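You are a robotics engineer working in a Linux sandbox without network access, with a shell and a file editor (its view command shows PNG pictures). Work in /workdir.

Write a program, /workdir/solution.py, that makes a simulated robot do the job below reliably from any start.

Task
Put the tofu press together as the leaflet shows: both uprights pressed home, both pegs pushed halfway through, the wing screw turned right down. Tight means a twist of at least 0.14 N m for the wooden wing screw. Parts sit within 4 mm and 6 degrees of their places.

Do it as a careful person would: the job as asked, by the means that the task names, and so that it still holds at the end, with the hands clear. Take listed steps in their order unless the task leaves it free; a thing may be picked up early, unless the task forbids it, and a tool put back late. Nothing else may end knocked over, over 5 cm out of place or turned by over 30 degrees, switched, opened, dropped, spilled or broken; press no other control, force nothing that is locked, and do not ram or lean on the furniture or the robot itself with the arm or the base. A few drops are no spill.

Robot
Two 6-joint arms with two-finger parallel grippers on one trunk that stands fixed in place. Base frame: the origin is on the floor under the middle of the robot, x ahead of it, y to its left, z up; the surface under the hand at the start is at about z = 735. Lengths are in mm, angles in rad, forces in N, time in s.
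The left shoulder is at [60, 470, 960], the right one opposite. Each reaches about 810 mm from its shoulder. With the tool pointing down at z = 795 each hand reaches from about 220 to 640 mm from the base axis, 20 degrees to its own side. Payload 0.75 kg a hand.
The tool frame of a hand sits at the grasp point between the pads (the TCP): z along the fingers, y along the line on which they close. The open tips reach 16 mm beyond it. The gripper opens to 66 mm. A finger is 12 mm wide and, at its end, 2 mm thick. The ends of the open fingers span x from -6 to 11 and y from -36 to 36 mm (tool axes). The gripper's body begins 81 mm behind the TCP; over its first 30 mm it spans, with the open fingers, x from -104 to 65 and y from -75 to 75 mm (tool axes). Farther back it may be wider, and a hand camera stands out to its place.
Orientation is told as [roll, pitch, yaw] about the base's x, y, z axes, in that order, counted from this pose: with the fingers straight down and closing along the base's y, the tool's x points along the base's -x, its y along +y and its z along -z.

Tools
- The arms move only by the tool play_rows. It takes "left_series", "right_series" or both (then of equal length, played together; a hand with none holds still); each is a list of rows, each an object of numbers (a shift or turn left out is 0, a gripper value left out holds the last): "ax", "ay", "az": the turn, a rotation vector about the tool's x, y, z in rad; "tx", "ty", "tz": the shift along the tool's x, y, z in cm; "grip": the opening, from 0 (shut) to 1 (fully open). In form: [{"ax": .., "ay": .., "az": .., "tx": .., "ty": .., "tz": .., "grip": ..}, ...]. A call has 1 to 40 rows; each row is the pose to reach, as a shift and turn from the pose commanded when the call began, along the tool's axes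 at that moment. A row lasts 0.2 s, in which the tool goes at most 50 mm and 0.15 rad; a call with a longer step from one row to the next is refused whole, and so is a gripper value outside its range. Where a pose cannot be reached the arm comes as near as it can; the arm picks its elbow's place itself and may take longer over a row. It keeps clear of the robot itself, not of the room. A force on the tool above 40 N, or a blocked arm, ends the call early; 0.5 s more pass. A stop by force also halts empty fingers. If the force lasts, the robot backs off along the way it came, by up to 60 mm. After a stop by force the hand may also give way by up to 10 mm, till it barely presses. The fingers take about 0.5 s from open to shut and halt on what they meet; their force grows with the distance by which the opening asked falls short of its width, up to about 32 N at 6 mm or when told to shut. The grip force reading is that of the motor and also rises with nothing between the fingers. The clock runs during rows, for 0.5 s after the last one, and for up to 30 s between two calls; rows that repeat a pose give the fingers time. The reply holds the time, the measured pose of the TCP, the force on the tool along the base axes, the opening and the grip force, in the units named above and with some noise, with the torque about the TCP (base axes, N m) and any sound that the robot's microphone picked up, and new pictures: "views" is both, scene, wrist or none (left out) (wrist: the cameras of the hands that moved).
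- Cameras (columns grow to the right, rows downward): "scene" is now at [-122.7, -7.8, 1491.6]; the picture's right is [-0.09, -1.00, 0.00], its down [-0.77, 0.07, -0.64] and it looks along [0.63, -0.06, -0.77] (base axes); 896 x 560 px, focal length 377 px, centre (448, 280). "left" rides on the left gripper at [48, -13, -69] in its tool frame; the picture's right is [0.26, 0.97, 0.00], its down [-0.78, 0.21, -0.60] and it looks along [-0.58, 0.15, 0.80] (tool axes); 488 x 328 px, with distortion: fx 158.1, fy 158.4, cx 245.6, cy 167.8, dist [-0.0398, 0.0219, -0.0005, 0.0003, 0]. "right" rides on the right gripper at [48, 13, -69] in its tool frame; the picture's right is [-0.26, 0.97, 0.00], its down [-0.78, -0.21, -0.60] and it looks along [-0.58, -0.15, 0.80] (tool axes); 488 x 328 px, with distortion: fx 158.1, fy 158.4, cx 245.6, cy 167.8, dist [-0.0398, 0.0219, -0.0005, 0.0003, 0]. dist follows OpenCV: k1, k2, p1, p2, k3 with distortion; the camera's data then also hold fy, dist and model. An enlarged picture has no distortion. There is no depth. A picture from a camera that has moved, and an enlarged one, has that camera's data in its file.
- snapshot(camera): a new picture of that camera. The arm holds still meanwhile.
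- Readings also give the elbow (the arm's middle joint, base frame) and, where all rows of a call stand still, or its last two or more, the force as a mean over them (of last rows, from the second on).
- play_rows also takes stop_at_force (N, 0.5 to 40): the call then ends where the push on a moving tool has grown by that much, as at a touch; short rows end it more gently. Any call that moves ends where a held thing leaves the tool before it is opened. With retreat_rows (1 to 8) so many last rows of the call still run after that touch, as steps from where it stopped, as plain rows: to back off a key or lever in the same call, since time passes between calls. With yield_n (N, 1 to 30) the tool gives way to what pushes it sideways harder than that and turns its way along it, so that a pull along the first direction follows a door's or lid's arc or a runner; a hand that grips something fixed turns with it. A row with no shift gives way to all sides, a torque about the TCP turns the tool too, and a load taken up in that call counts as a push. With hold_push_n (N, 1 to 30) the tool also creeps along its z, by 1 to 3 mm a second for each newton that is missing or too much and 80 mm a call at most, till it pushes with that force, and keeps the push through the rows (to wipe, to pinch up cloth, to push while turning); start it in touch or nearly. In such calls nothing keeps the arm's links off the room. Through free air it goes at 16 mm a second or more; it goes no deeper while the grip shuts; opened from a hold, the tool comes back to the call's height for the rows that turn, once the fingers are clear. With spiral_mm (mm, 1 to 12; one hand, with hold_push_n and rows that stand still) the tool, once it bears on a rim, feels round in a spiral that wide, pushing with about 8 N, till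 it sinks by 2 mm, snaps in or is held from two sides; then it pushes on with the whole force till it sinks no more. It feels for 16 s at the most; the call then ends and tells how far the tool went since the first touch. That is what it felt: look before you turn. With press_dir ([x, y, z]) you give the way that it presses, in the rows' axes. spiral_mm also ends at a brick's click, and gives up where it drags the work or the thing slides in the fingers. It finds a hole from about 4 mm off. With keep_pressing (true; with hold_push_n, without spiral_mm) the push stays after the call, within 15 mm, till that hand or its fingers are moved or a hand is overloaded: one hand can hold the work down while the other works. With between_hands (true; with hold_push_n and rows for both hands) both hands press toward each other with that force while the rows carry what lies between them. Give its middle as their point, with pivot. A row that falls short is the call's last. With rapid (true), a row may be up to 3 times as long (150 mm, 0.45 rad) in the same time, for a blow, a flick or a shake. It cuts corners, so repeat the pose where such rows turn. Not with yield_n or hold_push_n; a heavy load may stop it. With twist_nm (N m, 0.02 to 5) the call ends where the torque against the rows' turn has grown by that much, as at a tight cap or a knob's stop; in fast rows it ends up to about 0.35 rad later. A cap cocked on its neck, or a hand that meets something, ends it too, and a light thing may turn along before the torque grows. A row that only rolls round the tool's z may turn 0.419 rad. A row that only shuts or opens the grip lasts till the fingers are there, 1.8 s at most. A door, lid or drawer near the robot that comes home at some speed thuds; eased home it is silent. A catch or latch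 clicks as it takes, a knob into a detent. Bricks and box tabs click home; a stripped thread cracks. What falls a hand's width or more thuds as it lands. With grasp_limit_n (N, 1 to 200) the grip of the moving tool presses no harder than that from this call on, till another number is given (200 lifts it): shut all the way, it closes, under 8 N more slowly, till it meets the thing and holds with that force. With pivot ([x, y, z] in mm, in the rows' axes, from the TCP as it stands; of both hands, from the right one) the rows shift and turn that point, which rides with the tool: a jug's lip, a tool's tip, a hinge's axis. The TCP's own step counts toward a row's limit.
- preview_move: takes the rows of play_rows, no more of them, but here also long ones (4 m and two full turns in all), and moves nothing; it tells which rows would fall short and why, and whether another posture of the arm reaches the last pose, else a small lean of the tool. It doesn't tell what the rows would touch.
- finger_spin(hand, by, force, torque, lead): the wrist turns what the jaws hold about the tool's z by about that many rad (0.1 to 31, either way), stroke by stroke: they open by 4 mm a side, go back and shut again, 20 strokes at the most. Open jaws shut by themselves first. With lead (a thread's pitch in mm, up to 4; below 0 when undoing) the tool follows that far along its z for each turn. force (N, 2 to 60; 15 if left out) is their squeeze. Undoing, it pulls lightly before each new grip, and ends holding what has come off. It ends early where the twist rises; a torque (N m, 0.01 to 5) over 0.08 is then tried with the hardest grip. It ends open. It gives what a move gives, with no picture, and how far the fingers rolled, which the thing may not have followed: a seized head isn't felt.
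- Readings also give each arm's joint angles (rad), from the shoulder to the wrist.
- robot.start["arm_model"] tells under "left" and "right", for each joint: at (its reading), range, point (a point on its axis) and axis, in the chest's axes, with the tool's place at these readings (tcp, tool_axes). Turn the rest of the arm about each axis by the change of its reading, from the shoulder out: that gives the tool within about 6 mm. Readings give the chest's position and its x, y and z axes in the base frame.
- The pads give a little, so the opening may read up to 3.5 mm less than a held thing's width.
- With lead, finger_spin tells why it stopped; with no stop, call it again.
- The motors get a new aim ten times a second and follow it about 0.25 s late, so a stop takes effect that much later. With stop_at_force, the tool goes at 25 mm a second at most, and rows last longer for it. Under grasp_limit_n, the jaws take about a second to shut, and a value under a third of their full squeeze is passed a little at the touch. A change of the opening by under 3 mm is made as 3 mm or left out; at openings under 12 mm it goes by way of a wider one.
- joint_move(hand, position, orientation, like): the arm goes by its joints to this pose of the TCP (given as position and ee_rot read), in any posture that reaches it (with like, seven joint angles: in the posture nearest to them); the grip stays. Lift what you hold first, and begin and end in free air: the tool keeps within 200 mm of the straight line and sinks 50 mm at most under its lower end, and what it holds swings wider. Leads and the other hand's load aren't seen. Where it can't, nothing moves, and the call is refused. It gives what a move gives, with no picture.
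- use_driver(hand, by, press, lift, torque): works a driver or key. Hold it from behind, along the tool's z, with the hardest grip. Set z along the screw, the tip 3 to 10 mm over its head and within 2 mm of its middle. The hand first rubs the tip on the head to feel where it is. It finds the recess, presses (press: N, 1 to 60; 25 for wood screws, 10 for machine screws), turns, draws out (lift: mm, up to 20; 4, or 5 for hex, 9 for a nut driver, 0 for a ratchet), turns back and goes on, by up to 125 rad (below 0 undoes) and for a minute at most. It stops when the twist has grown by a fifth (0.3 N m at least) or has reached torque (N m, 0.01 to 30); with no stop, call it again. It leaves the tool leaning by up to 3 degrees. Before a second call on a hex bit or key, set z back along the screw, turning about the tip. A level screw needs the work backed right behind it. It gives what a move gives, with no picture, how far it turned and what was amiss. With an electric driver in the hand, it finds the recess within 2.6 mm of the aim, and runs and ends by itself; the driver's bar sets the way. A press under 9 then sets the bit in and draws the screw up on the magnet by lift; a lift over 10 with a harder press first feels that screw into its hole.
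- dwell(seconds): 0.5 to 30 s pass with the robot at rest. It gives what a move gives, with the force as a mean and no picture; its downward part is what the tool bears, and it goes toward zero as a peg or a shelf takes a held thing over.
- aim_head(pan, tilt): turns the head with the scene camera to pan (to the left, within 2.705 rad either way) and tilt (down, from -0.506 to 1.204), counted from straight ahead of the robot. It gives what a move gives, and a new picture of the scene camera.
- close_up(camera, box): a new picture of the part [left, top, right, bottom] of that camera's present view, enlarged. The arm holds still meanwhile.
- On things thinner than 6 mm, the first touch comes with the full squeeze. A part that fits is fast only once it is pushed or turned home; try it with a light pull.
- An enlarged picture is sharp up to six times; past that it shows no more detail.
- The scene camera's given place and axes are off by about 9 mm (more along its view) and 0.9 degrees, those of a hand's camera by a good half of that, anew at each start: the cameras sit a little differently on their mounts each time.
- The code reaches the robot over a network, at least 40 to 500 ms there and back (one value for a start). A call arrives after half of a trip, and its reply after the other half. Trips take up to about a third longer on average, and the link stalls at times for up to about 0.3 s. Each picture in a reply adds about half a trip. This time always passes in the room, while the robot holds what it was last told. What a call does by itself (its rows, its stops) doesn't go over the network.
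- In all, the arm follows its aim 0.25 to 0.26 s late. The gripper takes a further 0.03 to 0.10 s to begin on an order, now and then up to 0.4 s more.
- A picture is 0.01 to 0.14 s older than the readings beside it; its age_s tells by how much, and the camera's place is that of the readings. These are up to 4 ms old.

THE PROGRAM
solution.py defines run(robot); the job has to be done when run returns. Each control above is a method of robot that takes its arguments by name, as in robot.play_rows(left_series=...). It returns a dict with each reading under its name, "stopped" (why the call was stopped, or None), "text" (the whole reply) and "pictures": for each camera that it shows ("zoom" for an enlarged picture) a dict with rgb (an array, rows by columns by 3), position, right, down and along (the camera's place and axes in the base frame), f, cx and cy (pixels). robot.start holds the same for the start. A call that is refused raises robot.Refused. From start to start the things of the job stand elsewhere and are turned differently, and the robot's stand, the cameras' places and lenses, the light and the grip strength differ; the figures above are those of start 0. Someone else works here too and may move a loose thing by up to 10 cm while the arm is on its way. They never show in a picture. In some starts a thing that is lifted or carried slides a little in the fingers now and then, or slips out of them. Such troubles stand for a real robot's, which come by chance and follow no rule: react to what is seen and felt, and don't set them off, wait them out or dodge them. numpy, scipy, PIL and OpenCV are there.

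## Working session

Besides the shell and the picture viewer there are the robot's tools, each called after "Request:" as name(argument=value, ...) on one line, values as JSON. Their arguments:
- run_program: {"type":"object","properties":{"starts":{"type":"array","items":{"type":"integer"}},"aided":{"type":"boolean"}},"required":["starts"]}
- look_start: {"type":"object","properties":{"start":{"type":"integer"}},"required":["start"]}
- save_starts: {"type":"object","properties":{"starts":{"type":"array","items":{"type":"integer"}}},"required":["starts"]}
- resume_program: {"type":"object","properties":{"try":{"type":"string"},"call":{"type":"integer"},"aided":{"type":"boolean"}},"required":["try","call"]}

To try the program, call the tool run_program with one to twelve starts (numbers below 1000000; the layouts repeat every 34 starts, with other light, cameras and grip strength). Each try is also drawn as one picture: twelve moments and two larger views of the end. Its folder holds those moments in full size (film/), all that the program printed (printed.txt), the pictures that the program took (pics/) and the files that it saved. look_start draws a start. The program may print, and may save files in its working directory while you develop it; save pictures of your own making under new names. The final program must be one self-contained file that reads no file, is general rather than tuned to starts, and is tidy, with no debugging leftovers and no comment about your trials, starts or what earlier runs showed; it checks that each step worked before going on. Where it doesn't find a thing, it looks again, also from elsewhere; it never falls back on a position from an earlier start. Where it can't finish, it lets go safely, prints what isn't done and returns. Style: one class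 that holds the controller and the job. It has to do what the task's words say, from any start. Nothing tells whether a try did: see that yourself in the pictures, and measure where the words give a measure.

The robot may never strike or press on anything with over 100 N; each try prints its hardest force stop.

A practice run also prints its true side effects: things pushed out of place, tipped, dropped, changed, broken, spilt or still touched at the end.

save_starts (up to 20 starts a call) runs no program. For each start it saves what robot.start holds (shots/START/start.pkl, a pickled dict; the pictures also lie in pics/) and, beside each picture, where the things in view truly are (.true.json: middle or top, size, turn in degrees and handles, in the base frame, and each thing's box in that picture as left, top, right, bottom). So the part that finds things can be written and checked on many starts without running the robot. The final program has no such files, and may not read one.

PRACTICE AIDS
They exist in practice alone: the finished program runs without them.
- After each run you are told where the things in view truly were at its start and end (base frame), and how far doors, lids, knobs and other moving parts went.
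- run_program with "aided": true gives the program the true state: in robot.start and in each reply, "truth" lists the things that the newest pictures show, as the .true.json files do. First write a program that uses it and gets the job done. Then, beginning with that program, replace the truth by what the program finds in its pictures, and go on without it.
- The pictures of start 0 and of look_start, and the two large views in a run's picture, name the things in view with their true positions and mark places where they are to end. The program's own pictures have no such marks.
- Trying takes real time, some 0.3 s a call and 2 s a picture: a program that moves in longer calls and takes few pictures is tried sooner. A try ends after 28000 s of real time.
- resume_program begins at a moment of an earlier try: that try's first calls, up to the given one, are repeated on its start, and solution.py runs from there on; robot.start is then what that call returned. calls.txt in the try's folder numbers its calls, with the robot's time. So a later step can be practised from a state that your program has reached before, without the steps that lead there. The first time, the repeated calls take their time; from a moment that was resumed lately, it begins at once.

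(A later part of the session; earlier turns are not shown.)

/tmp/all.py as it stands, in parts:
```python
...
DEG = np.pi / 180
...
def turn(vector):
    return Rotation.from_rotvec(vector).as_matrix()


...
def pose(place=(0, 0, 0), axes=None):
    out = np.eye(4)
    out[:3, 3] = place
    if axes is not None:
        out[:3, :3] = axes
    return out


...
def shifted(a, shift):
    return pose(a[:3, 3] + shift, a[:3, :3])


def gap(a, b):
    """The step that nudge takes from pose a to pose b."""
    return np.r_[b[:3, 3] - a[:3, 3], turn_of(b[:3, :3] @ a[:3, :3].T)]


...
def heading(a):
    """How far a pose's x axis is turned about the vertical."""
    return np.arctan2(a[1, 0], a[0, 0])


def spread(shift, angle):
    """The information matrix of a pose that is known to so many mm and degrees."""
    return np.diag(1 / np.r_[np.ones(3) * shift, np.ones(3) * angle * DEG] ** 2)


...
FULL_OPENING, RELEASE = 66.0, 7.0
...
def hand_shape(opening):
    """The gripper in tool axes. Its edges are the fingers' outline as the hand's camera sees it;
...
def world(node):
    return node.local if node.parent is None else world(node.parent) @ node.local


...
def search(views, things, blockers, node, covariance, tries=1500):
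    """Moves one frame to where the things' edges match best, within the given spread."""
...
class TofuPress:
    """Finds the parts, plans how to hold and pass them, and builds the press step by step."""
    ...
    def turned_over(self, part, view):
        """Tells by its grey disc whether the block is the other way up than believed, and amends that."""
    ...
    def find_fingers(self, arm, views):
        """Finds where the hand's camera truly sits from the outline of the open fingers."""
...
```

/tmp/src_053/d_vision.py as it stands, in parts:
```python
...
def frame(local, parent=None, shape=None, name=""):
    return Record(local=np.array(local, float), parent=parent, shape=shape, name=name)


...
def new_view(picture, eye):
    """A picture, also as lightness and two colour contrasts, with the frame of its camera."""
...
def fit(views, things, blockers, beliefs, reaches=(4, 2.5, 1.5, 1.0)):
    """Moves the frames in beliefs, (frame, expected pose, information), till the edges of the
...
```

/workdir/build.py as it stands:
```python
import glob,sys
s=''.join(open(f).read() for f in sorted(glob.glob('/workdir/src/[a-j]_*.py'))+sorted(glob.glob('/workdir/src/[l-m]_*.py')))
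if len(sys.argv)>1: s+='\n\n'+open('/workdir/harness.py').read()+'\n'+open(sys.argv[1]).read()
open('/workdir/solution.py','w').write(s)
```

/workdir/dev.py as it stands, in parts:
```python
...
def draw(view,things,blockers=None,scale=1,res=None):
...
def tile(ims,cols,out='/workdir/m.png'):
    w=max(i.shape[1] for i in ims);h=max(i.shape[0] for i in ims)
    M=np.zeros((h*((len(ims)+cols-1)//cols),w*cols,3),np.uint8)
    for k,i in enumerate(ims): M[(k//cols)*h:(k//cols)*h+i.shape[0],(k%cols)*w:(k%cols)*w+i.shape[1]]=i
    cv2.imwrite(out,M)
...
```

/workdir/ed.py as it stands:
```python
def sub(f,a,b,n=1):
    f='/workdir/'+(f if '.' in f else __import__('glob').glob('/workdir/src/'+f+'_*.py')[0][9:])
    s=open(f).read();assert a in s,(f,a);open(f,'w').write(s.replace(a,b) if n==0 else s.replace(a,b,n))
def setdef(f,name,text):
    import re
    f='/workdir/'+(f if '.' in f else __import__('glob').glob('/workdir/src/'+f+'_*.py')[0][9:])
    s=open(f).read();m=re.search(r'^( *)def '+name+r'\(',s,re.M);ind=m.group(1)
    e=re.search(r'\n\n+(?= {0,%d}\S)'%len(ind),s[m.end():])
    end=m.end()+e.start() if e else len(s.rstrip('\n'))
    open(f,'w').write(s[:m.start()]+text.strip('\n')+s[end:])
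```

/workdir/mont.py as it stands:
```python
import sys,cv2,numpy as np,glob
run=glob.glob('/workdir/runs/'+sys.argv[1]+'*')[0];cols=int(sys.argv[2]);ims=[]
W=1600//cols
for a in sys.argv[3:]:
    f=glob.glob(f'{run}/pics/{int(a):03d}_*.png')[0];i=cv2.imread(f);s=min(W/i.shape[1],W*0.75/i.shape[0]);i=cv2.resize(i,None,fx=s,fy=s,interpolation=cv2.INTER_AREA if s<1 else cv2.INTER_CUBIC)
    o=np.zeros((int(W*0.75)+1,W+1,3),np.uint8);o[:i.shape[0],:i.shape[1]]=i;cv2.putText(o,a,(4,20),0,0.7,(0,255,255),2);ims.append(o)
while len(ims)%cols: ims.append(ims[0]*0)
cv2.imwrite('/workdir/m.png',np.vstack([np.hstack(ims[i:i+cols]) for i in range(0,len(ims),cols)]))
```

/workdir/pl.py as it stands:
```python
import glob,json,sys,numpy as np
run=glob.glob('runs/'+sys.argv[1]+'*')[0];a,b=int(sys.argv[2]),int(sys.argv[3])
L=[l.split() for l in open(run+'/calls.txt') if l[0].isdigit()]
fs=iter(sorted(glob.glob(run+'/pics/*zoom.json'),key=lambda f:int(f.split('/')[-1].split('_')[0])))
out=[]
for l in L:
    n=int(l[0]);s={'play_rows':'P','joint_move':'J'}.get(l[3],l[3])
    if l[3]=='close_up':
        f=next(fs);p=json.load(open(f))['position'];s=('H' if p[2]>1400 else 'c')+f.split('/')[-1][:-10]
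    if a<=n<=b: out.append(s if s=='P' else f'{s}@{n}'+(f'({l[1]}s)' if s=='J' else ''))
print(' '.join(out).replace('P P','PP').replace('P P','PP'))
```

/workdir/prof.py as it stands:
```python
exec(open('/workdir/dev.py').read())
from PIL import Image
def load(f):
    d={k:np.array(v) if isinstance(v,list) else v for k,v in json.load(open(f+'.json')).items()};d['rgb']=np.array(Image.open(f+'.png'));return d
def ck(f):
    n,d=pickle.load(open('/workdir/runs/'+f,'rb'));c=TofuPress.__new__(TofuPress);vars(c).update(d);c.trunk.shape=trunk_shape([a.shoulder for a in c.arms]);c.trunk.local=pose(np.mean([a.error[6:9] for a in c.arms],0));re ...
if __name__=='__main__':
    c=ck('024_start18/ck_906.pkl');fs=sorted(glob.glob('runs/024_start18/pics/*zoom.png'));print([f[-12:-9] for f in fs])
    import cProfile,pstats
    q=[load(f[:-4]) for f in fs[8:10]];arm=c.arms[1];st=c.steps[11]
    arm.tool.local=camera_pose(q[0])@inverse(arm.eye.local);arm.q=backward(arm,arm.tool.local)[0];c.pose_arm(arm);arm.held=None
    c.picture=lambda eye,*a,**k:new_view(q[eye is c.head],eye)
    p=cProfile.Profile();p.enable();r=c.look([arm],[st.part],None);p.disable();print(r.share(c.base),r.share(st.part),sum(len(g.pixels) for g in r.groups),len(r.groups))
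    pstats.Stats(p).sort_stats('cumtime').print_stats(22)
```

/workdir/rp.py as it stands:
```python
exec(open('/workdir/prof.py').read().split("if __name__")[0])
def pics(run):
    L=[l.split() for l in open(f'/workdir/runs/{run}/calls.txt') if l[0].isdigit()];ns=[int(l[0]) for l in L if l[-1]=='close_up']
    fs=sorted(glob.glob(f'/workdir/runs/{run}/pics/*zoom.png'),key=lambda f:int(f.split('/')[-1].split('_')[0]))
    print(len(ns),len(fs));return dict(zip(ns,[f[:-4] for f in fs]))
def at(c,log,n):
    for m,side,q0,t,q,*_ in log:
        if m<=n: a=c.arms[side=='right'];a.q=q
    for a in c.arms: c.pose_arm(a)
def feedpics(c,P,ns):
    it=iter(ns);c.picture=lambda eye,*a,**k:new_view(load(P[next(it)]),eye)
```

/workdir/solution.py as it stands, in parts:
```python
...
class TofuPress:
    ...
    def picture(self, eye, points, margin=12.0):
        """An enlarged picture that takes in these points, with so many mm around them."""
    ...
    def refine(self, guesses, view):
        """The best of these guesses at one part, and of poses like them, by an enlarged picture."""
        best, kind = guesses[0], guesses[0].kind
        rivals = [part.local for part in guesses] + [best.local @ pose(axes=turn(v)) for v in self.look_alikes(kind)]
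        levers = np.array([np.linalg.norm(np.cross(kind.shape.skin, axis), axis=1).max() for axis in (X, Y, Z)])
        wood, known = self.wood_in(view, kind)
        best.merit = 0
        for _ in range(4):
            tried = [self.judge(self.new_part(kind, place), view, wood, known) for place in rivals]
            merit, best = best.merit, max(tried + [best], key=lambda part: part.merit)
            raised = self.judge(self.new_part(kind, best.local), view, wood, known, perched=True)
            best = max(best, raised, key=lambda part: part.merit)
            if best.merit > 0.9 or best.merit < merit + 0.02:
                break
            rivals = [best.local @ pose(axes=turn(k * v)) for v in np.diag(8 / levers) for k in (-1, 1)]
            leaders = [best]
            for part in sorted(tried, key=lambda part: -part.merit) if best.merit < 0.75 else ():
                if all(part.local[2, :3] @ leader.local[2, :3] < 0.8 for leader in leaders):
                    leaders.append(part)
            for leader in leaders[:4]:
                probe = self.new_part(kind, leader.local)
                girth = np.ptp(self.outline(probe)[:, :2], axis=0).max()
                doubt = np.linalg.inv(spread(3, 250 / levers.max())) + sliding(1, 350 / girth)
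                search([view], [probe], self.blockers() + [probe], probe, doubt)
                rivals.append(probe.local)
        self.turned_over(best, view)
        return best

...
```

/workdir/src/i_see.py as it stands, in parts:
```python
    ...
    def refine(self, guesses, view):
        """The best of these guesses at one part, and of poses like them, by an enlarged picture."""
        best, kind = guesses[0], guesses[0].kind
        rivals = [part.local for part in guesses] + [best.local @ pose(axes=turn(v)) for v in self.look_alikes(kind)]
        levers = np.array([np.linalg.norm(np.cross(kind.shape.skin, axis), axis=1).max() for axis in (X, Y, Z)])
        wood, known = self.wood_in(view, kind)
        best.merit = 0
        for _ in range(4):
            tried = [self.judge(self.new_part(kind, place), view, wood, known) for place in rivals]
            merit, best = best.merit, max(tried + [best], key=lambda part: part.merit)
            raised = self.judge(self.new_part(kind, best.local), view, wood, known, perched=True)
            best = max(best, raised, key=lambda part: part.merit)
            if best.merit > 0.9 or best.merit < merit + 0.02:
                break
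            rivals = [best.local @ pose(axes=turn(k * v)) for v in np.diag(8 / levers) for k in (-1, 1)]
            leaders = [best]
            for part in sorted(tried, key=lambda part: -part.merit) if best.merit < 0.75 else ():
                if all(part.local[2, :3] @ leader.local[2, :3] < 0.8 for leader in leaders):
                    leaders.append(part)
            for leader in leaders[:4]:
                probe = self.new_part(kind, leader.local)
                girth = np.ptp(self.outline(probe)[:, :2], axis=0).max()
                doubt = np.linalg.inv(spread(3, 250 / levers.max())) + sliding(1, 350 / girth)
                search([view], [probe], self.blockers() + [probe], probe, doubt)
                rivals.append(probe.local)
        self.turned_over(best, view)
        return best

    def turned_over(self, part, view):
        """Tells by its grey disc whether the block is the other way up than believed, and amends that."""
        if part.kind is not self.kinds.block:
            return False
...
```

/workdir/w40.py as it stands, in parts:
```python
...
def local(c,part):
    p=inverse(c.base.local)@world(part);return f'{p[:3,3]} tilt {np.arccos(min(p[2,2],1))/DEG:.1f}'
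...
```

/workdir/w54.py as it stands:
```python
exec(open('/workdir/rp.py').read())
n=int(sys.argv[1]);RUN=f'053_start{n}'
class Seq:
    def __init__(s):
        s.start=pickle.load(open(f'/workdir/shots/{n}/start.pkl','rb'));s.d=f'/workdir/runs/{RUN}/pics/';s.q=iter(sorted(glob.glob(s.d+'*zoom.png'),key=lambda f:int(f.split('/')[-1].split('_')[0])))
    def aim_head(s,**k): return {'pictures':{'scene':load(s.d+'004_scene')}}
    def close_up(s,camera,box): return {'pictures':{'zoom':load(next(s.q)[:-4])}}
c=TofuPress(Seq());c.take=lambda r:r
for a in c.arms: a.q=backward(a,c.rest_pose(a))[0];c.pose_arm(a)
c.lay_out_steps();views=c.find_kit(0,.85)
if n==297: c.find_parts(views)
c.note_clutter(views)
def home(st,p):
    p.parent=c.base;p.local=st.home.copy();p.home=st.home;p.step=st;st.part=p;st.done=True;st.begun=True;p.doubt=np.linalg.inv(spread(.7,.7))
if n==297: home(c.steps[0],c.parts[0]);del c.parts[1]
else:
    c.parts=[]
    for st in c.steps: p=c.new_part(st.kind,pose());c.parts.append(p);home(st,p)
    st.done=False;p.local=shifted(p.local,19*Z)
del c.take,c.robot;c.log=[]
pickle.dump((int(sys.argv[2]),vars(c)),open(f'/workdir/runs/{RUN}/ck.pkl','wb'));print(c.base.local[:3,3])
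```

```bash
cd /workdir; cat > w55.py <<'E'
exec(open('/workdir/rp.py').read())
for r in '028_start105 028_start117 029_start112 029_start114 030_start109 030_start132 030_start135 032_start178 032_start182 032_start190 036_start184 036_start189 036_start209 039_start204 039_start207 039_start231 043_start247 043_start255 043_start259'.split():
    fs=sorted(glob.glob(f'runs/{r}/ck_*.pkl'),key=lambda f:int(f.split('_')[-1][:-4]))
    a,b=(pickle.load(open(f,'rb'))[1] for f in (fs[0],fs[-1]))
    g=lambda d:[world(p) for p in d['parts'] if p.name=='beam'][0]
    u=[round(heading(world(s.part))/DEG) for s in b['steps'][6:8]]
    print(r,round(heading(g(a))/DEG),round(heading(g(b))/DEG),round(g(b)[2,2],2),u,b['base'].local[:2,3].round())
E
OMP_NUM_THREADS=1 python3 w55.py; python3 - <<'E'
import json,glob
print([(f.split('/')[1],t['tilt']) for f in sorted(glob.glob('/workdir/shots/*/pics/000_scene.true.json')) for t in (lambda j:j if isinstance(j,list) else j['things'])(json.load(open(f))) if t['name']=='press beam' and t['tilt']>1])
E
python3 pl.py 053_start294 380 700 | tr '\n' ' ' | cut -c1-3500
```

```text
028_start105 -1 -4 1.0 [-4, -5] [547. -93.]
028_start117 0 -4 1.0 [176, -4] [450. -37.]
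029_start112 172 178 1.0 [-1, 178] [586. -83.]
029_start114 170 158 1.0 [159, -21] [587.  19.]
030_start109 1 2 1.0 [2, 1] [603.  -8.]
030_start132 1 1 1.0 [1, 0] [493. -16.]
030_start135 -3 0 1.0 [0, -1] [486. -31.]
032_start178 -1 0 1.0 [0, 179] [489. -42.]
032_start182 169 178 1.0 [-1, -2] [604.  10.]
032_start190 0 3 1.0 [3, 2] [547. -87.]
036_start184 174 178 1.0 [-2, -3] [537. -85.]
036_start189 10 -15 1.0 [-15, -15] [535.  37.]
036_start209 14 -1 1.0 [0, 179] [492. -26.]
039_start204 0 1 1.0 [-179, 180] [542. -70.]
039_start207 0 5 1.0 [5, 5] [562. -66.]
039_start231 0 0 1.0 [0, 0] [488.  29.]
043_start247 0 -1 1.0 [-1, -2] [503. -45.]
043_start255 170 179 1.0 [0, 179] [483. -28.]
043_start259 172 179 1.0 [0, 0] [440.  75.]
[]
c426@380 H427@381 PP c430@384 H431@385 PPPPPPPP c441@394 H442@395 PP c445@398 H446@399 PPPPPP c453@406 H454@407 PP c458@410 H459@411 P c461@413 H462@414 PPP c466@418 H467@419 PPP c471@423 c472@424 H473@425 P c475@427 c476@428 H477@429 PPPPPPP J@437(769.3s) PP c489@440 H490@441 PP c493@444 H494@445 PPPPPP c502@452 H503@453 PPP c507@457 H508@458 PPPPP c514@464 H515@465 PPP c519@469 H520@470 PP c524@473 H525@474 PPPPPP c532@481 H533@482 PPPPP c539@488 c540@489 H541@490 P c543@492 c544@493 H545@494 PPPPPPP J@502(900.8s) P c556@504 H557@505 PP c560@508 H561@509 PPPPPPPP c571@518 H572@519 PPPPPP c579@526 H580@527 PP c583@530 H584@531 P J@533(962.5s) PP c589@536 H590@537 PP c593@540 H594@541 PPPPP c601@547 H602@548 PPP c606@552 c607@553 H608@554 P c610@556 c611@557 H612@558 PPPPPPP J@566(1029.3s) PP c624@569 H625@570 PP c628@573 H629@574 PPPPPPP c637@582 H638@583 PPPPPPPPP c648@593 H649@594 PPPPPPP c657@602 H658@603 PPP J@607(1099.6s) H664@608 H665@609 P c667@611 H668@612 P c670@614 H671@615 PPPP c676@620 H677@621 P c679@623 H680@624 PP c683@627 H684@628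 PPPPP c690@634 H691@635 PPPP c696@640 H697@641 PPP J@645(1159.5s) H703@646 H704@647 P c706@649 H707@650 PP c710@653 H711@654 PPPPPPPPP J@664(1202.0s) H722@665 H723@666 PP c726@669 H727@670 P c729@672 H730@673 PPP c735@677 H736@678 PP c739@681 H740@682 PP c743@685 H744@686 PPPP c749@691 H750@692 PP c753@695 H754@696 PP c757@699 H758@700 
```

View /workdir/runs/057_start294/looks/0954.jpg

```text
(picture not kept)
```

```bash
cd /workdir; python3 pl.py 053_start294 300 382 | tr '\n' ' ' | cut -c1-1500; python3 mont.py 053_start294 4 427 431 442 446 454 459 462 467 473 490 503 508 520 525 533 541 >/dev/null; python3 -c "
import json
for n in (294,):
    j=json.load(open(f'shots/{n}/pics/000_scene.true.json'));j=j if isinstance(j,list) else j['things']
    print([t for t in j if 'beam' in t['name']])"
```

```text
H342@300 PPPPPP c350@307 H351@308 PP c354@311 H355@312 PP c358@315 H359@316 P c361@318 H362@319 PPPPP c369@325 H370@326 P c372@328 H373@329 PP c376@332 H377@333 PPPPPPPPPPPP c391@346 H392@347 PPPP c397@352 H398@353 PPPPP c404@359 H405@360 PP c408@363 H409@364 P J@366(642.7s) PP c415@369 H416@370 P c418@372 H419@373 PPP c423@377 H424@378 P c426@380 H427@381 P 
[{'name': 'press beam', 'centre': [618.0, -385.0, 759.0], 'size': [260.0, 44.0, 24.0], 'yaw': -90.0, 'tilt': 0, 'foot_top_z': [747.0, 771.0], 'box': [452, 153, 546, 187]}]
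```

View /workdir/m.png

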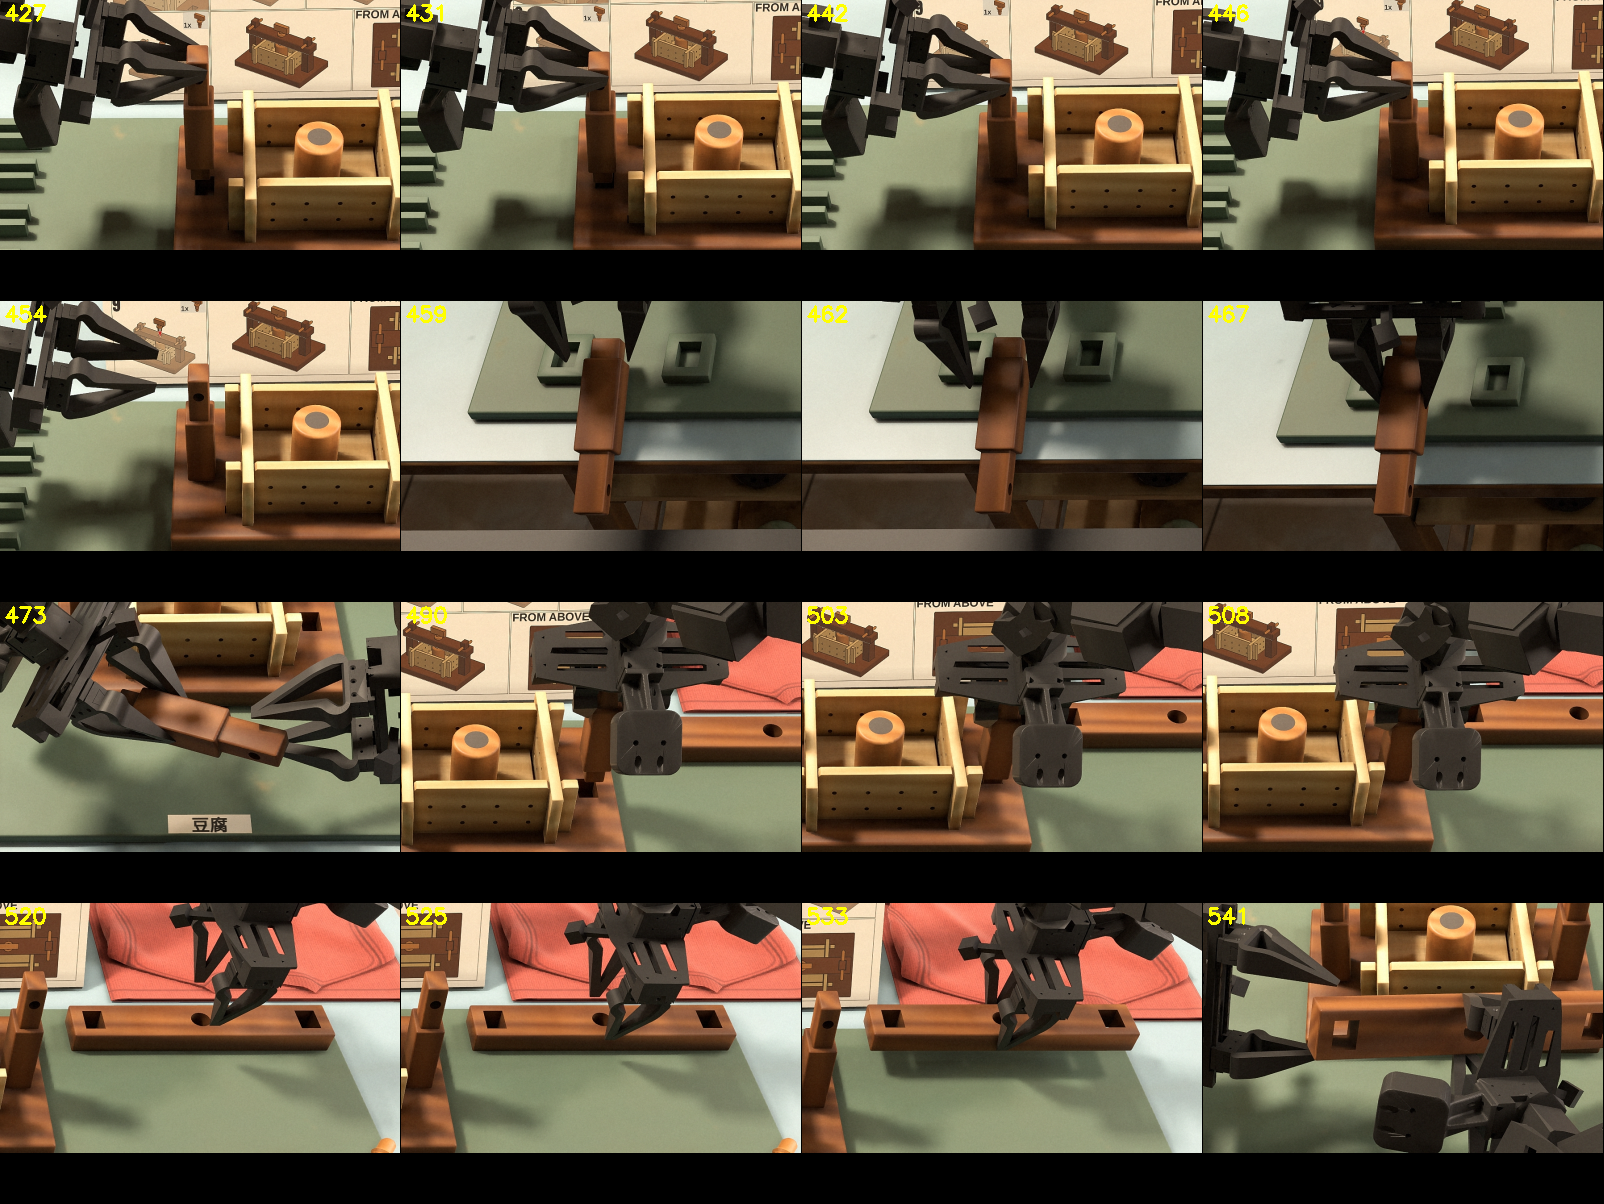

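```bash
cd /workdir; python3 - <<'E'
from ed import *
sub('i','''        self.turned_over(best, view)
        return best
''','''        self.turned_over(best, view)
        if kind is self.kinds.beam and best.local[2, 2] < -0.5:
            print('FLIPPED')
            best.local = best.local @ pose(axes=turn(np.pi * Y))
        return best
''')
E
sed -e 's/^if n==297: c.find_parts(views)/p=c.find(c.kinds.beam,views);print(p.local,p.merit);sys.exit()/' w54.py > w56.py; OMP_NUM_THREADS=1 python3 w56.py 294 0 & python3 mont.py 053_start294 4 533 541 545 557 561 572 580 584 >/dev/null; wait
```

```text
FLIPPED
[[  -1.      0.01   -0.    629.93]
 [  -0.01   -1.     -0.   -376.45]
 [  -0.     -0.      1.    759.1 ]
 [   0.      0.      0.      1.  ]] 0.9519428366854219
```

```bash
cd /workdir; python3 - <<'E'
from ed import *
sub('i',"""            print('FLIPPED')
""","")
sub('i','''        """The best of these guesses at one part, and of poses like them, by an enlarged picture."""''',
'''        """The best of these guesses at one part, and of poses like them, by an enlarged picture. The beam
        looks alike from above and below but takes the screw only from above, so its upper face counts as its top."""''')
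E
python3 build.py; awk 'length>120' solution.py; python3 -m pyflakes solution.py 2>/dev/null; python3 -c "import solution"; grep -n "print(" solution.py; cp solution.py /tmp/sol_058.py
```

```text
2483:                print(f"{step.name}: {trouble}")
2501:                print(trouble)
2526:            print(trouble)
2530:        print("Not done: " + ", ".join(left) if left else "The tofu press is put together.")
```

Request:
run_program(starts=[300,301,303,304])

```text
start 300: the program ran to its end; ended at 468 s after 206 calls; force stops 0; side effects: none; picture: runs/058_start300/film.png
truly, at the start (base frame, mm): long mould side middle [625.0, 220.0, 780.0], turned -90.0 degrees; short mould side middle [510.0, 220.0, 777.0], turned -90.0 degrees; locking peg middle [385.0, -280.0, 761.0], turned -90.0 degrees; long mould side middle [570.0, 220.0, 780.0], turned -90.0 degrees; short mould side middle [455.0, 220.0, 777.0], turned -90.0 degrees; locking peg middle [385.0, -335.0, 761.0], turned -90.0 degrees; pressing plate middle [501.0, -304.0, 766.0], turned -102.0 degrees; pressure block middle [460.0, -494.0, 775.0], turned 57.0 degrees; press beam middle [618.0, -385.0, 759.0], turned -90.0 degrees; press upright middle [471.0, 378.0, 759.0], turned 90.0 degrees; press upright middle [304.0, 264.0, 754.0], turned 180.0 degrees; wooden wing screw middle [342.0, -540.0, 753.0], turned -30.0 degrees; tofu press board middle [490.0, -80.0, 753.0], turned -90.0 degrees; tofu press base middle [540.0, -80.0, 759.0], turned -90.0 degrees
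truly, at the end (base frame, mm): long mould side middle [625.0, 220.0, 780.0], turned -90.0 degrees; short mould side middle [510.0, 220.0, 777.0], turned -90.0 degrees; locking peg middle [385.0, -280.0, 761.0], turned -90.0 degrees; long mould side middle [570.0, 218.0, 780.0], turned -90.0 degrees; short mould side middle [455.0, 220.0, 777.0], turned -90.0 degrees; locking peg middle [385.0, -335.0, 761.0], turned -90.0 degrees; pressing plate middle [501.0, -304.0, 766.0], turned -102.0 degrees; pressure block middle [460.0, -494.0, 775.0], turned 57.0 degrees; press beam middle [618.0, -385.0, 759.0], turned -90.0 degrees; press upright middle [471.0, 379.0, 758.0], turned 90.0 degrees; press upright middle [304.0, 264.0, 754.0], turned 180.0 degrees; wooden wing screw middle [342.0, -540.0, 753.0], turned -30.0 degrees; six-dot tile middle [308.0, 610.0, 740.0], turned -1.0 degrees; seven-dot tile middle [278.0, 610.0, 740.0], turned 0.0 degrees; five-dot tile middle [339.0, 610.0, 740.0], turned 0.0 degrees; nine-dot tile middle [248.0, 610.0, 740.0], turned 0.0 degrees
far long side: the fingers missed the long side
far long side: the long side is not where it was
far long side: the long side is not where it was
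far long side: the fingers missed the long side
far long side: the long side is not where it was
far long side: the fingers missed the long side
far long side: the fingers missed the long side
far long side: the fingers missed the long side
far long side: the long side is not where it was
far long side: the fingers missed the long side
the far long side could not be fitted
Not done: far long side, near long side, left short side, right short side, plate, block, left upright, right upright, beam, left peg, right peg, wing screw

start 301: the program ran to its end; ended at 1834 s after 970 calls; force stops 0; side effects: none; picture: runs/058_start301/film.png
truly, at the start (base frame, mm): long mould side middle [625.0, 220.0, 780.0], turned -90.0 degrees; short mould side middle [510.0, 220.0, 777.0], turned -90.0 degrees; locking peg middle [385.0, -280.0, 761.0], turned -90.0 degrees; long mould side middle [570.0, 220.0, 780.0], turned -90.0 degrees; short mould side middle [455.0, 220.0, 777.0], turned -90.0 degrees; locking peg middle [385.0, -335.0, 761.0], turned -90.0 degrees; pressing plate middle [389.0, -144.0, 766.0], turned -81.0 degrees; pressure block middle [338.0, -516.0, 775.0], turned 176.0 degrees; press beam middle [618.0, -385.0, 759.0], turned -90.0 degrees; press upright middle [299.0, 285.0, 754.0], turned 180.0 degrees; press upright middle [329.0, 172.0, 760.0], turned 58.0 degrees; wooden wing screw middle [319.0, -416.0, 762.0], turned -87.0 degrees; tofu press board middle [490.0, -80.0, 753.0], turned -90.0 degrees; tofu press base middle [540.0, -80.0, 759.0], turned -90.0 degrees; three-dot tile middle [461.0, 610.0, 740.0], turned 1.0 degrees; four-bamboo tile middle [430.0, 610.0, 740.0], turned -1.0 degrees
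truly, at the end (base frame, mm): long mould side middle [496.0, -82.0, 798.0], turned -94.0 degrees; short mould side middle [542.0, -149.0, 801.0], turned 177.0 degrees; locking peg middle [551.0, 23.0, 876.0], turned 87.0 degrees; long mould side middle [595.0, -87.0, 798.0], turned -94.0 degrees; short mould side middle [550.0, -20.0, 801.0], turned -3.0 degrees; locking peg middle [539.0, -192.0, 876.0], turned -94.0 degrees; pressing plate middle [545.0, -85.0, 790.0], turned -94.0 degrees; pressure block middle [545.0, -85.0, 809.0], turned -88.0 degrees; press beam middle [545.0, -85.0, 859.0], turned -94.0 degrees; press upright middle [538.0, -193.0, 824.0], turned -94.0 degrees; press upright middle [552.0, 23.0, 824.0], turned 86.0 degrees; wooden wing screw middle [545.0, -85.0, 873.0], turned 146.0 degrees; six-dot tile middle [308.0, 610.0, 740.0], turned -1.0 degrees; seven-dot tile middle [278.0, 610.0, 740.0], turned 0.0 degrees; five-dot tile middle [339.0, 610.0, 740.0], turned 0.0 degrees; nine-dot tile middle [248.0, 610.0, 740.0], turned 0.0 degrees
block: the block is not where it was
left upright: the left arm was stopped: stopped in row 9 (left hand): the held thing left the tool; the commanded pose is now the measured one
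wing screw: the wing screw has slipped
The tofu press is put together.

start 303: the program ran to its end; ended at 1573 s after 884 calls; force stops 0; side effects: none; picture: runs/058_start303/film.png
truly, at the start (base frame, mm): long mould side middle [625.0, 270.0, 780.0], turned -90.0 degrees; short mould side middle [510.0, 270.0, 777.0], turned -90.0 degrees; locking peg middle [385.0, -230.0, 761.0], turned -90.0 degrees; long mould side middle [570.0, 270.0, 780.0], turned -90.0 degrees; short mould side middle [455.0, 270.0, 777.0], turned -90.0 degrees; locking peg middle [385.0, -285.0, 761.0], turned -90.0 degrees; pressing plate middle [505.0, -320.0, 766.0], turned 176.0 degrees; pressure block middle [437.0, -458.0, 775.0], turned 56.0 degrees; press beam middle [618.0, -335.0, 759.0], turned -90.0 degrees; press upright middle [403.0, 407.0, 760.0], turned 96.0 degrees; press upright middle [305.0, 234.0, 755.0], turned 180.0 degrees; wooden wing screw middle [341.0, -470.0, 762.0], turned 87.0 degrees; tofu press board middle [490.0, -30.0, 753.0], turned -90.0 degrees; tofu press base middle [540.0, -30.0, 759.0], turned -90.0 degrees; three-dot tile middle [461.0, 660.0, 740.0], turned 1.0 degrees; tea cloth middle [763.0, 405.0, 754.0], its own corners [[798.0, 460.0, 736.0], [785.0, 341.0, 736.0], [748.0, 419.0, 776.0], [751.0, 518.0, 736.0]], 24% lying open
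truly, at the end (base frame, mm): long mould side middle [489.0, -30.0, 798.0], turned -90.0 degrees; short mould side middle [540.0, -94.0, 801.0], turned -180.0 degrees; locking peg middle [536.0, 78.0, 876.0], turned 91.0 degrees; long mould side middle [589.0, -30.0, 798.0], turned -90.0 degrees; short mould side middle [539.0, 36.0, 801.0], turned 0.0 degrees; locking peg middle [540.0, -138.0, 876.0], turned -89.0 degrees; pressing plate middle [540.0, -28.0, 790.0], turned 90.0 degrees; pressure block middle [540.0, -27.0, 809.0], turned 162.0 degrees; press beam middle [540.0, -31.0, 859.0], turned -90.0 degrees; press upright middle [539.0, 77.0, 824.0], turned 90.0 degrees; press upright middle [540.0, -139.0, 824.0], turned -89.0 degrees; wooden wing screw middle [540.0, -31.0, 873.0], turned 105.0 degrees; six-dot tile middle [308.0, 660.0, 740.0], turned -1.0 degrees; seven-dot tile middle [278.0, 660.0, 740.0], turned 0.0 degrees; five-dot tile middle [339.0, 660.0, 740.0], turned 0.0 degrees; nine-dot tile middle [248.0, 660.0, 740.0], turned 0.0 degrees
plate: the plate is not clearly seen in its place
The tofu press is put together.

start 304: the program ran to its end; ended at 1517 s after 888 calls; force stops 0; side effects: none; picture: runs/058_start304/film.png
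truly, at the start (base frame, mm): long mould side middle [625.0, 220.0, 780.0], turned -90.0 degrees; short mould side middle [510.0, 220.0, 777.0], turned -90.0 degrees; locking peg middle [385.0, -280.0, 761.0], turned -90.0 degrees; long mould side middle [570.0, 220.0, 780.0], turned -90.0 degrees; short mould side middle [455.0, 220.0, 777.0], turned -90.0 degrees; locking peg middle [385.0, -335.0, 761.0], turned -90.0 degrees; pressing plate middle [361.0, -114.0, 766.0], turned 11.0 degrees; pressure block middle [475.0, -407.0, 775.0], turned 43.0 degrees; press beam middle [618.0, -385.0, 759.0], turned -90.0 degrees; press upright middle [319.0, 259.0, 760.0], turned 180.0 degrees; press upright middle [334.0, 195.0, 818.0], turned -18.0 degrees; wooden wing screw middle [361.0, -403.0, 762.0], turned 121.0 degrees; tofu press board middle [490.0, -80.0, 753.0], turned -90.0 degrees; tofu press base middle [540.0, -80.0, 759.0], turned -90.0 degrees
truly, at the end (base frame, mm): long mould side middle [488.0, -80.0, 798.0], turned -90.0 degrees; short mould side middle [539.0, -146.0, 801.0], turned 180.0 degrees; locking peg middle [537.0, 28.0, 876.0], turned 89.0 degrees; long mould side middle [589.0, -80.0, 798.0], turned -90.0 degrees; short mould side middle [539.0, -15.0, 801.0], turned 0.0 degrees; locking peg middle [539.0, -188.0, 876.0], turned -91.0 degrees; pressing plate middle [538.0, -81.0, 790.0], turned -90.0 degrees; pressure block middle [537.0, -81.0, 809.0], turned -46.0 degrees; press beam middle [539.0, -81.0, 859.0], turned -90.0 degrees; press upright middle [539.0, -189.0, 824.0], turned 90.0 degrees; press upright middle [539.0, 27.0, 824.0], turned 90.0 degrees; wooden wing screw middle [539.0, -81.0, 873.0], turned 89.0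 degrees; six-dot tile middle [308.0, 610.0, 740.0], turned -1.0 degrees; seven-dot tile middle [278.0, 610.0, 740.0], turned 0.0 degrees; five-dot tile middle [339.0, 610.0, 740.0], turned 0.0 degrees; nine-dot tile middle [248.0, 610.0, 740.0], turned 0.0 degrees
The tofu press is put together.
```

```bash
cd /workdir; python3 pl.py 058_start300 1 75 | tr '\n' ' ' | cut -c1-1500; cat > w57.py <<'E'
import glob,sys,subprocess
fs=sorted(int(f.split('/')[-1].split('_')[0]) for f in glob.glob('/workdir/runs/058_start300/pics/*zoom.png'))
print(fs[:34])
import json
h=[n for n in fs if json.load(open(f'/workdir/runs/058_start300/pics/{n:03d}_zoom.json')).get('position',[0,0,0])[2]<1400]
k=[n for n in fs if n>=h[0]][:20]
subprocess.run(['python3','mont.py','058_start300','4']+[str(n) for n in k])
E
python3 w57.py
```

```text
J@1(4.2s) J@2(6.7s) aim_head@3 H005@4 H006@5 H007@6 H008@7 H010@8 H011@9 H013@10 H015@11 H016@12 P c019@14 P c022@16 c023@17 P c026@19 P c029@21 P c031@23 P c034@25 P c037@27 P J@29(78.3s) P c042@31 P c045@33 c046@34 P c049@36 P c052@38 P J@40(99.4s) PP c059@43 H060@44 PP c063@47 H064@48 PPPPPPP J@56(128.9s) H075@57 H076@58 P c079@60 H080@61 P c082@63 H083@64 PP J@67(155.4s) H088@68 H089@69 P c092@71 H093@72 PP J@75(176.7s) 
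[5, 6, 7, 8, 10, 11, 13, 15, 16, 19, 22, 23, 26, 29, 31, 34, 37, 42, 45, 46, 49, 52, 59, 60, 63, 64, 75, 76, 79, 80, 82, 83, 88, 89]
```

View /workdir/m.png

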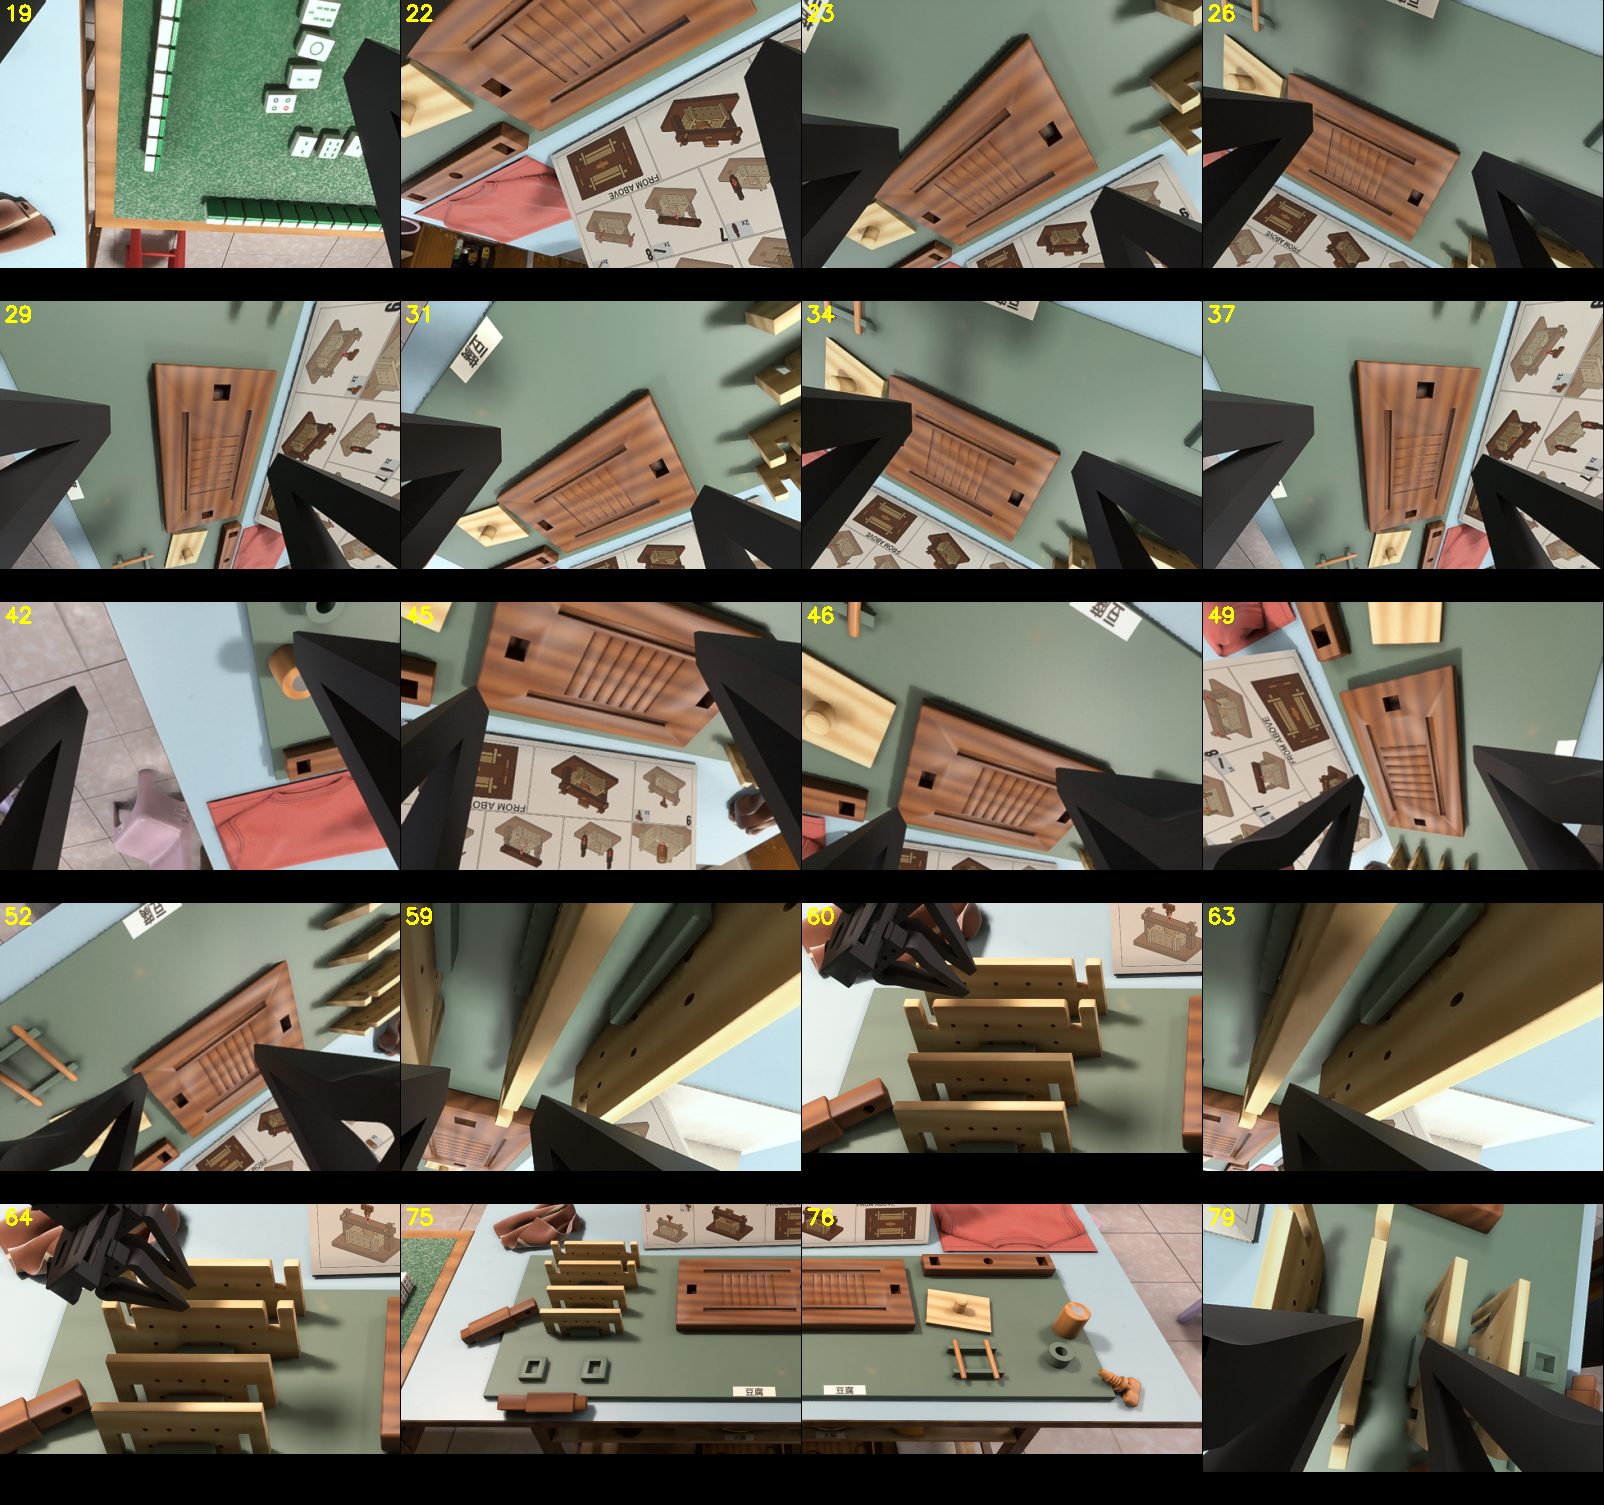

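Request:
save_starts(starts=[300,301,303,304])

```text
shots/300: start.pkl, pics/000_scene.true.json, pics/000_right.true.json, pics/000_left.true.json
shots/301: start.pkl, pics/000_scene.true.json, pics/000_right.true.json, pics/000_left.true.json
shots/303: start.pkl, pics/000_scene.true.json, pics/000_right.true.json, pics/000_left.true.json
shots/304: start.pkl, pics/000_scene.true.json, pics/000_right.true.json, pics/000_left.true.json
```

```bash
cd /workdir; grep -n "def search" -A32 src/d_vision.py; cat > w58.py <<'E'
exec(open('/workdir/rp.py').read())
class R: pass
def setup(n):
    r=R();r.start=pickle.load(open(f'/workdir/shots/{n}/start.pkl','rb'));return TofuPress(r)
def test(c,arm,views,tag):
    given=arm.eye.local.copy();t=time.time();c.find_fingers(arm,views);f=frame(pose(),arm.tool,hand_shape(66));res=fit(views,[f],[],[],(1.5,))
    print(tag,gap(given,arm.eye.local)*[1,1,1,57,57,57],f'share {res.share(f):.2f} seen {res.seen(f):.0f} {time.time()-t:.1f}s');im=draw(views[0],[f],[f],.5);arm.eye.local=given;return im
if __name__=='__main__':
    c=setup(300);D='/workdir/runs/058_start300/pics/';T=[]
    for side,ns in ((0,(19,22)),(0,(29,34)),(0,(26,31)),(1,(42,45)),(1,(49,52))):
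        arm=c.arms[side];T.append(test(c,arm,[new_view(load(D+f'{k:03d}_zoom'),arm.eye) for k in ns],ns))
    tile(T,3,'m.png')
E
OMP_NUM_THREADS=1 python3 w58.py
```

```text
268:def search(views, things, blockers, node, covariance, tries=1500):
269-    """Moves one frame to where the things' edges match best, within the given spread."""
270-    solids = solids_of(blockers)
271-    groups = [visible_edges(v, t, solids, 2.0) for v in views for t in things]
272-    stride = 1 + sum(len(g.pixels) for g in groups) // 450
273-    chance = np.random.default_rng(0)
274-    root = np.linalg.cholesky(covariance + 1e-10 * np.eye(6))
275-    start, origin = node.local.copy(), world(node)[:3, 3]
276-    outer = np.eye(3) if node.parent is None else world(node.parent)[:3, :3]
277-    pool = np.zeros((1, 6))
278-    for width, blur in ((1.0, 7), (0.4, 5), (0.2, 3), (0.1, 3)):
279-        draws = pool[chance.integers(len(pool), size=tries)] + width * chance.standard_normal((tries, 6))
280-        draws[:len(pool)] = pool
281-        steps = draws @ root.T
282-        turns, shifts = turn(steps[:, 3:] @ outer.T), steps[:, :3] @ outer.T
283-        score, total = np.zeros(tries), 1e-6
284-        for g in groups:
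285-            sign = among(node, lineage(g.node)) - among(node, lineage(g.view.eye))
286-            if not sign or not len(g.pixels):
287-                continue
288-            points = carry(world(g.node), g.local[::stride]) - origin
289-            if sign > 0:
290-                points = points @ turns.transpose(0, 2, 1) + shifts[:, None]
291-            else:
292-                points = (points - shifts[:, None]) @ turns
293-            pixels = project(g.view, points + origin)[0]
294-            score += edge_score(g.view, blur, pixels, g.normal[::stride]) @ g.weight[::stride]
295-            total += g.weight[::stride].sum()
296-        score = score / total - 0.004 * (draws ** 2).sum(1)
297-        pool = draws[np.argsort(-score)[:12]]
298-    node.local = nudge(start, root @ pool[0])
299-
(19, 22) [-10.06  -4.53  -7.05   0.06  -0.08   0.  ] share 0.64 seen 122 0.8s
(29, 34) [-17.06  10.27   2.7   -0.05  -0.09   0.13] share 0.71 seen 195 0.9s
(26, 31) [-17.07  10.23   2.77  -0.08  -0.1    0.15] share 0.67 seen 185 0.8s
(42, 45) [ 3.27  0.98 -8.25  0.12 -0.06 -0.01] share 1.00 seen 174 0.9s
(49, 52) [ 3.19  0.91 -7.94  0.12 -0.09 -0.05] share 0.98 seen 204 1.1s
```

```bash
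cd /workdir; python3 - <<'E'
from ed import *
setdef('i','find_fingers','''    def find_fingers(self, arm, views):
        """Finds where the hand's camera truly sits from the outline of the open fingers."""
        given, best = arm.eye.local.copy(), (-1, None)
        corners = np.array([(1, 1, 1), (-1, 1, -1), (1, -1, -1), (-1, -1, 1)])
        for start in np.vstack([0 * Z, 5 * corners, -10 * corners, 14 * corners]):
            arm.eye.local = shifted(given, start)
            fingers = frame(pose(), arm.tool, hand_shape(FULL_OPENING))
            search(views, [fingers], [], arm.eye, np.linalg.inv(spread(5, 0.1)))
            for _ in range(2):
                belief = (arm.eye, pose(arm.eye.local[:3, 3], given[:3, :3]), spread(7, 0.25))
                result = fit(views, [fingers], [], [belief], (3, 2, 1.5, 1, 1))
            best = max(best, (result.share(fingers), arm.eye.local), key=lambda attempt: attempt[0])
        arm.eye.local = best[1]
''')
E
OMP_NUM_THREADS=1 python3 w58.py
```

```text
(19, 22) [-19.51   7.43  14.07   0.09  -0.08  -0.04] share 0.98 seen 82 1.5s
(29, 34) [-19.7    7.18  13.72   0.02  -0.16  -0.18] share 0.98 seen 183 1.8s
(26, 31) [-19.73   7.15  13.77   0.    -0.15  -0.17] share 0.98 seen 166 1.6s
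(42, 45) [ 3.27  0.98 -8.27  0.12 -0.05 -0.01] share 1.00 seen 174 1.9s
(49, 52) [ 3.19  0.91 -7.95  0.12 -0.09 -0.05] share 0.98 seen 204 1.9s
```

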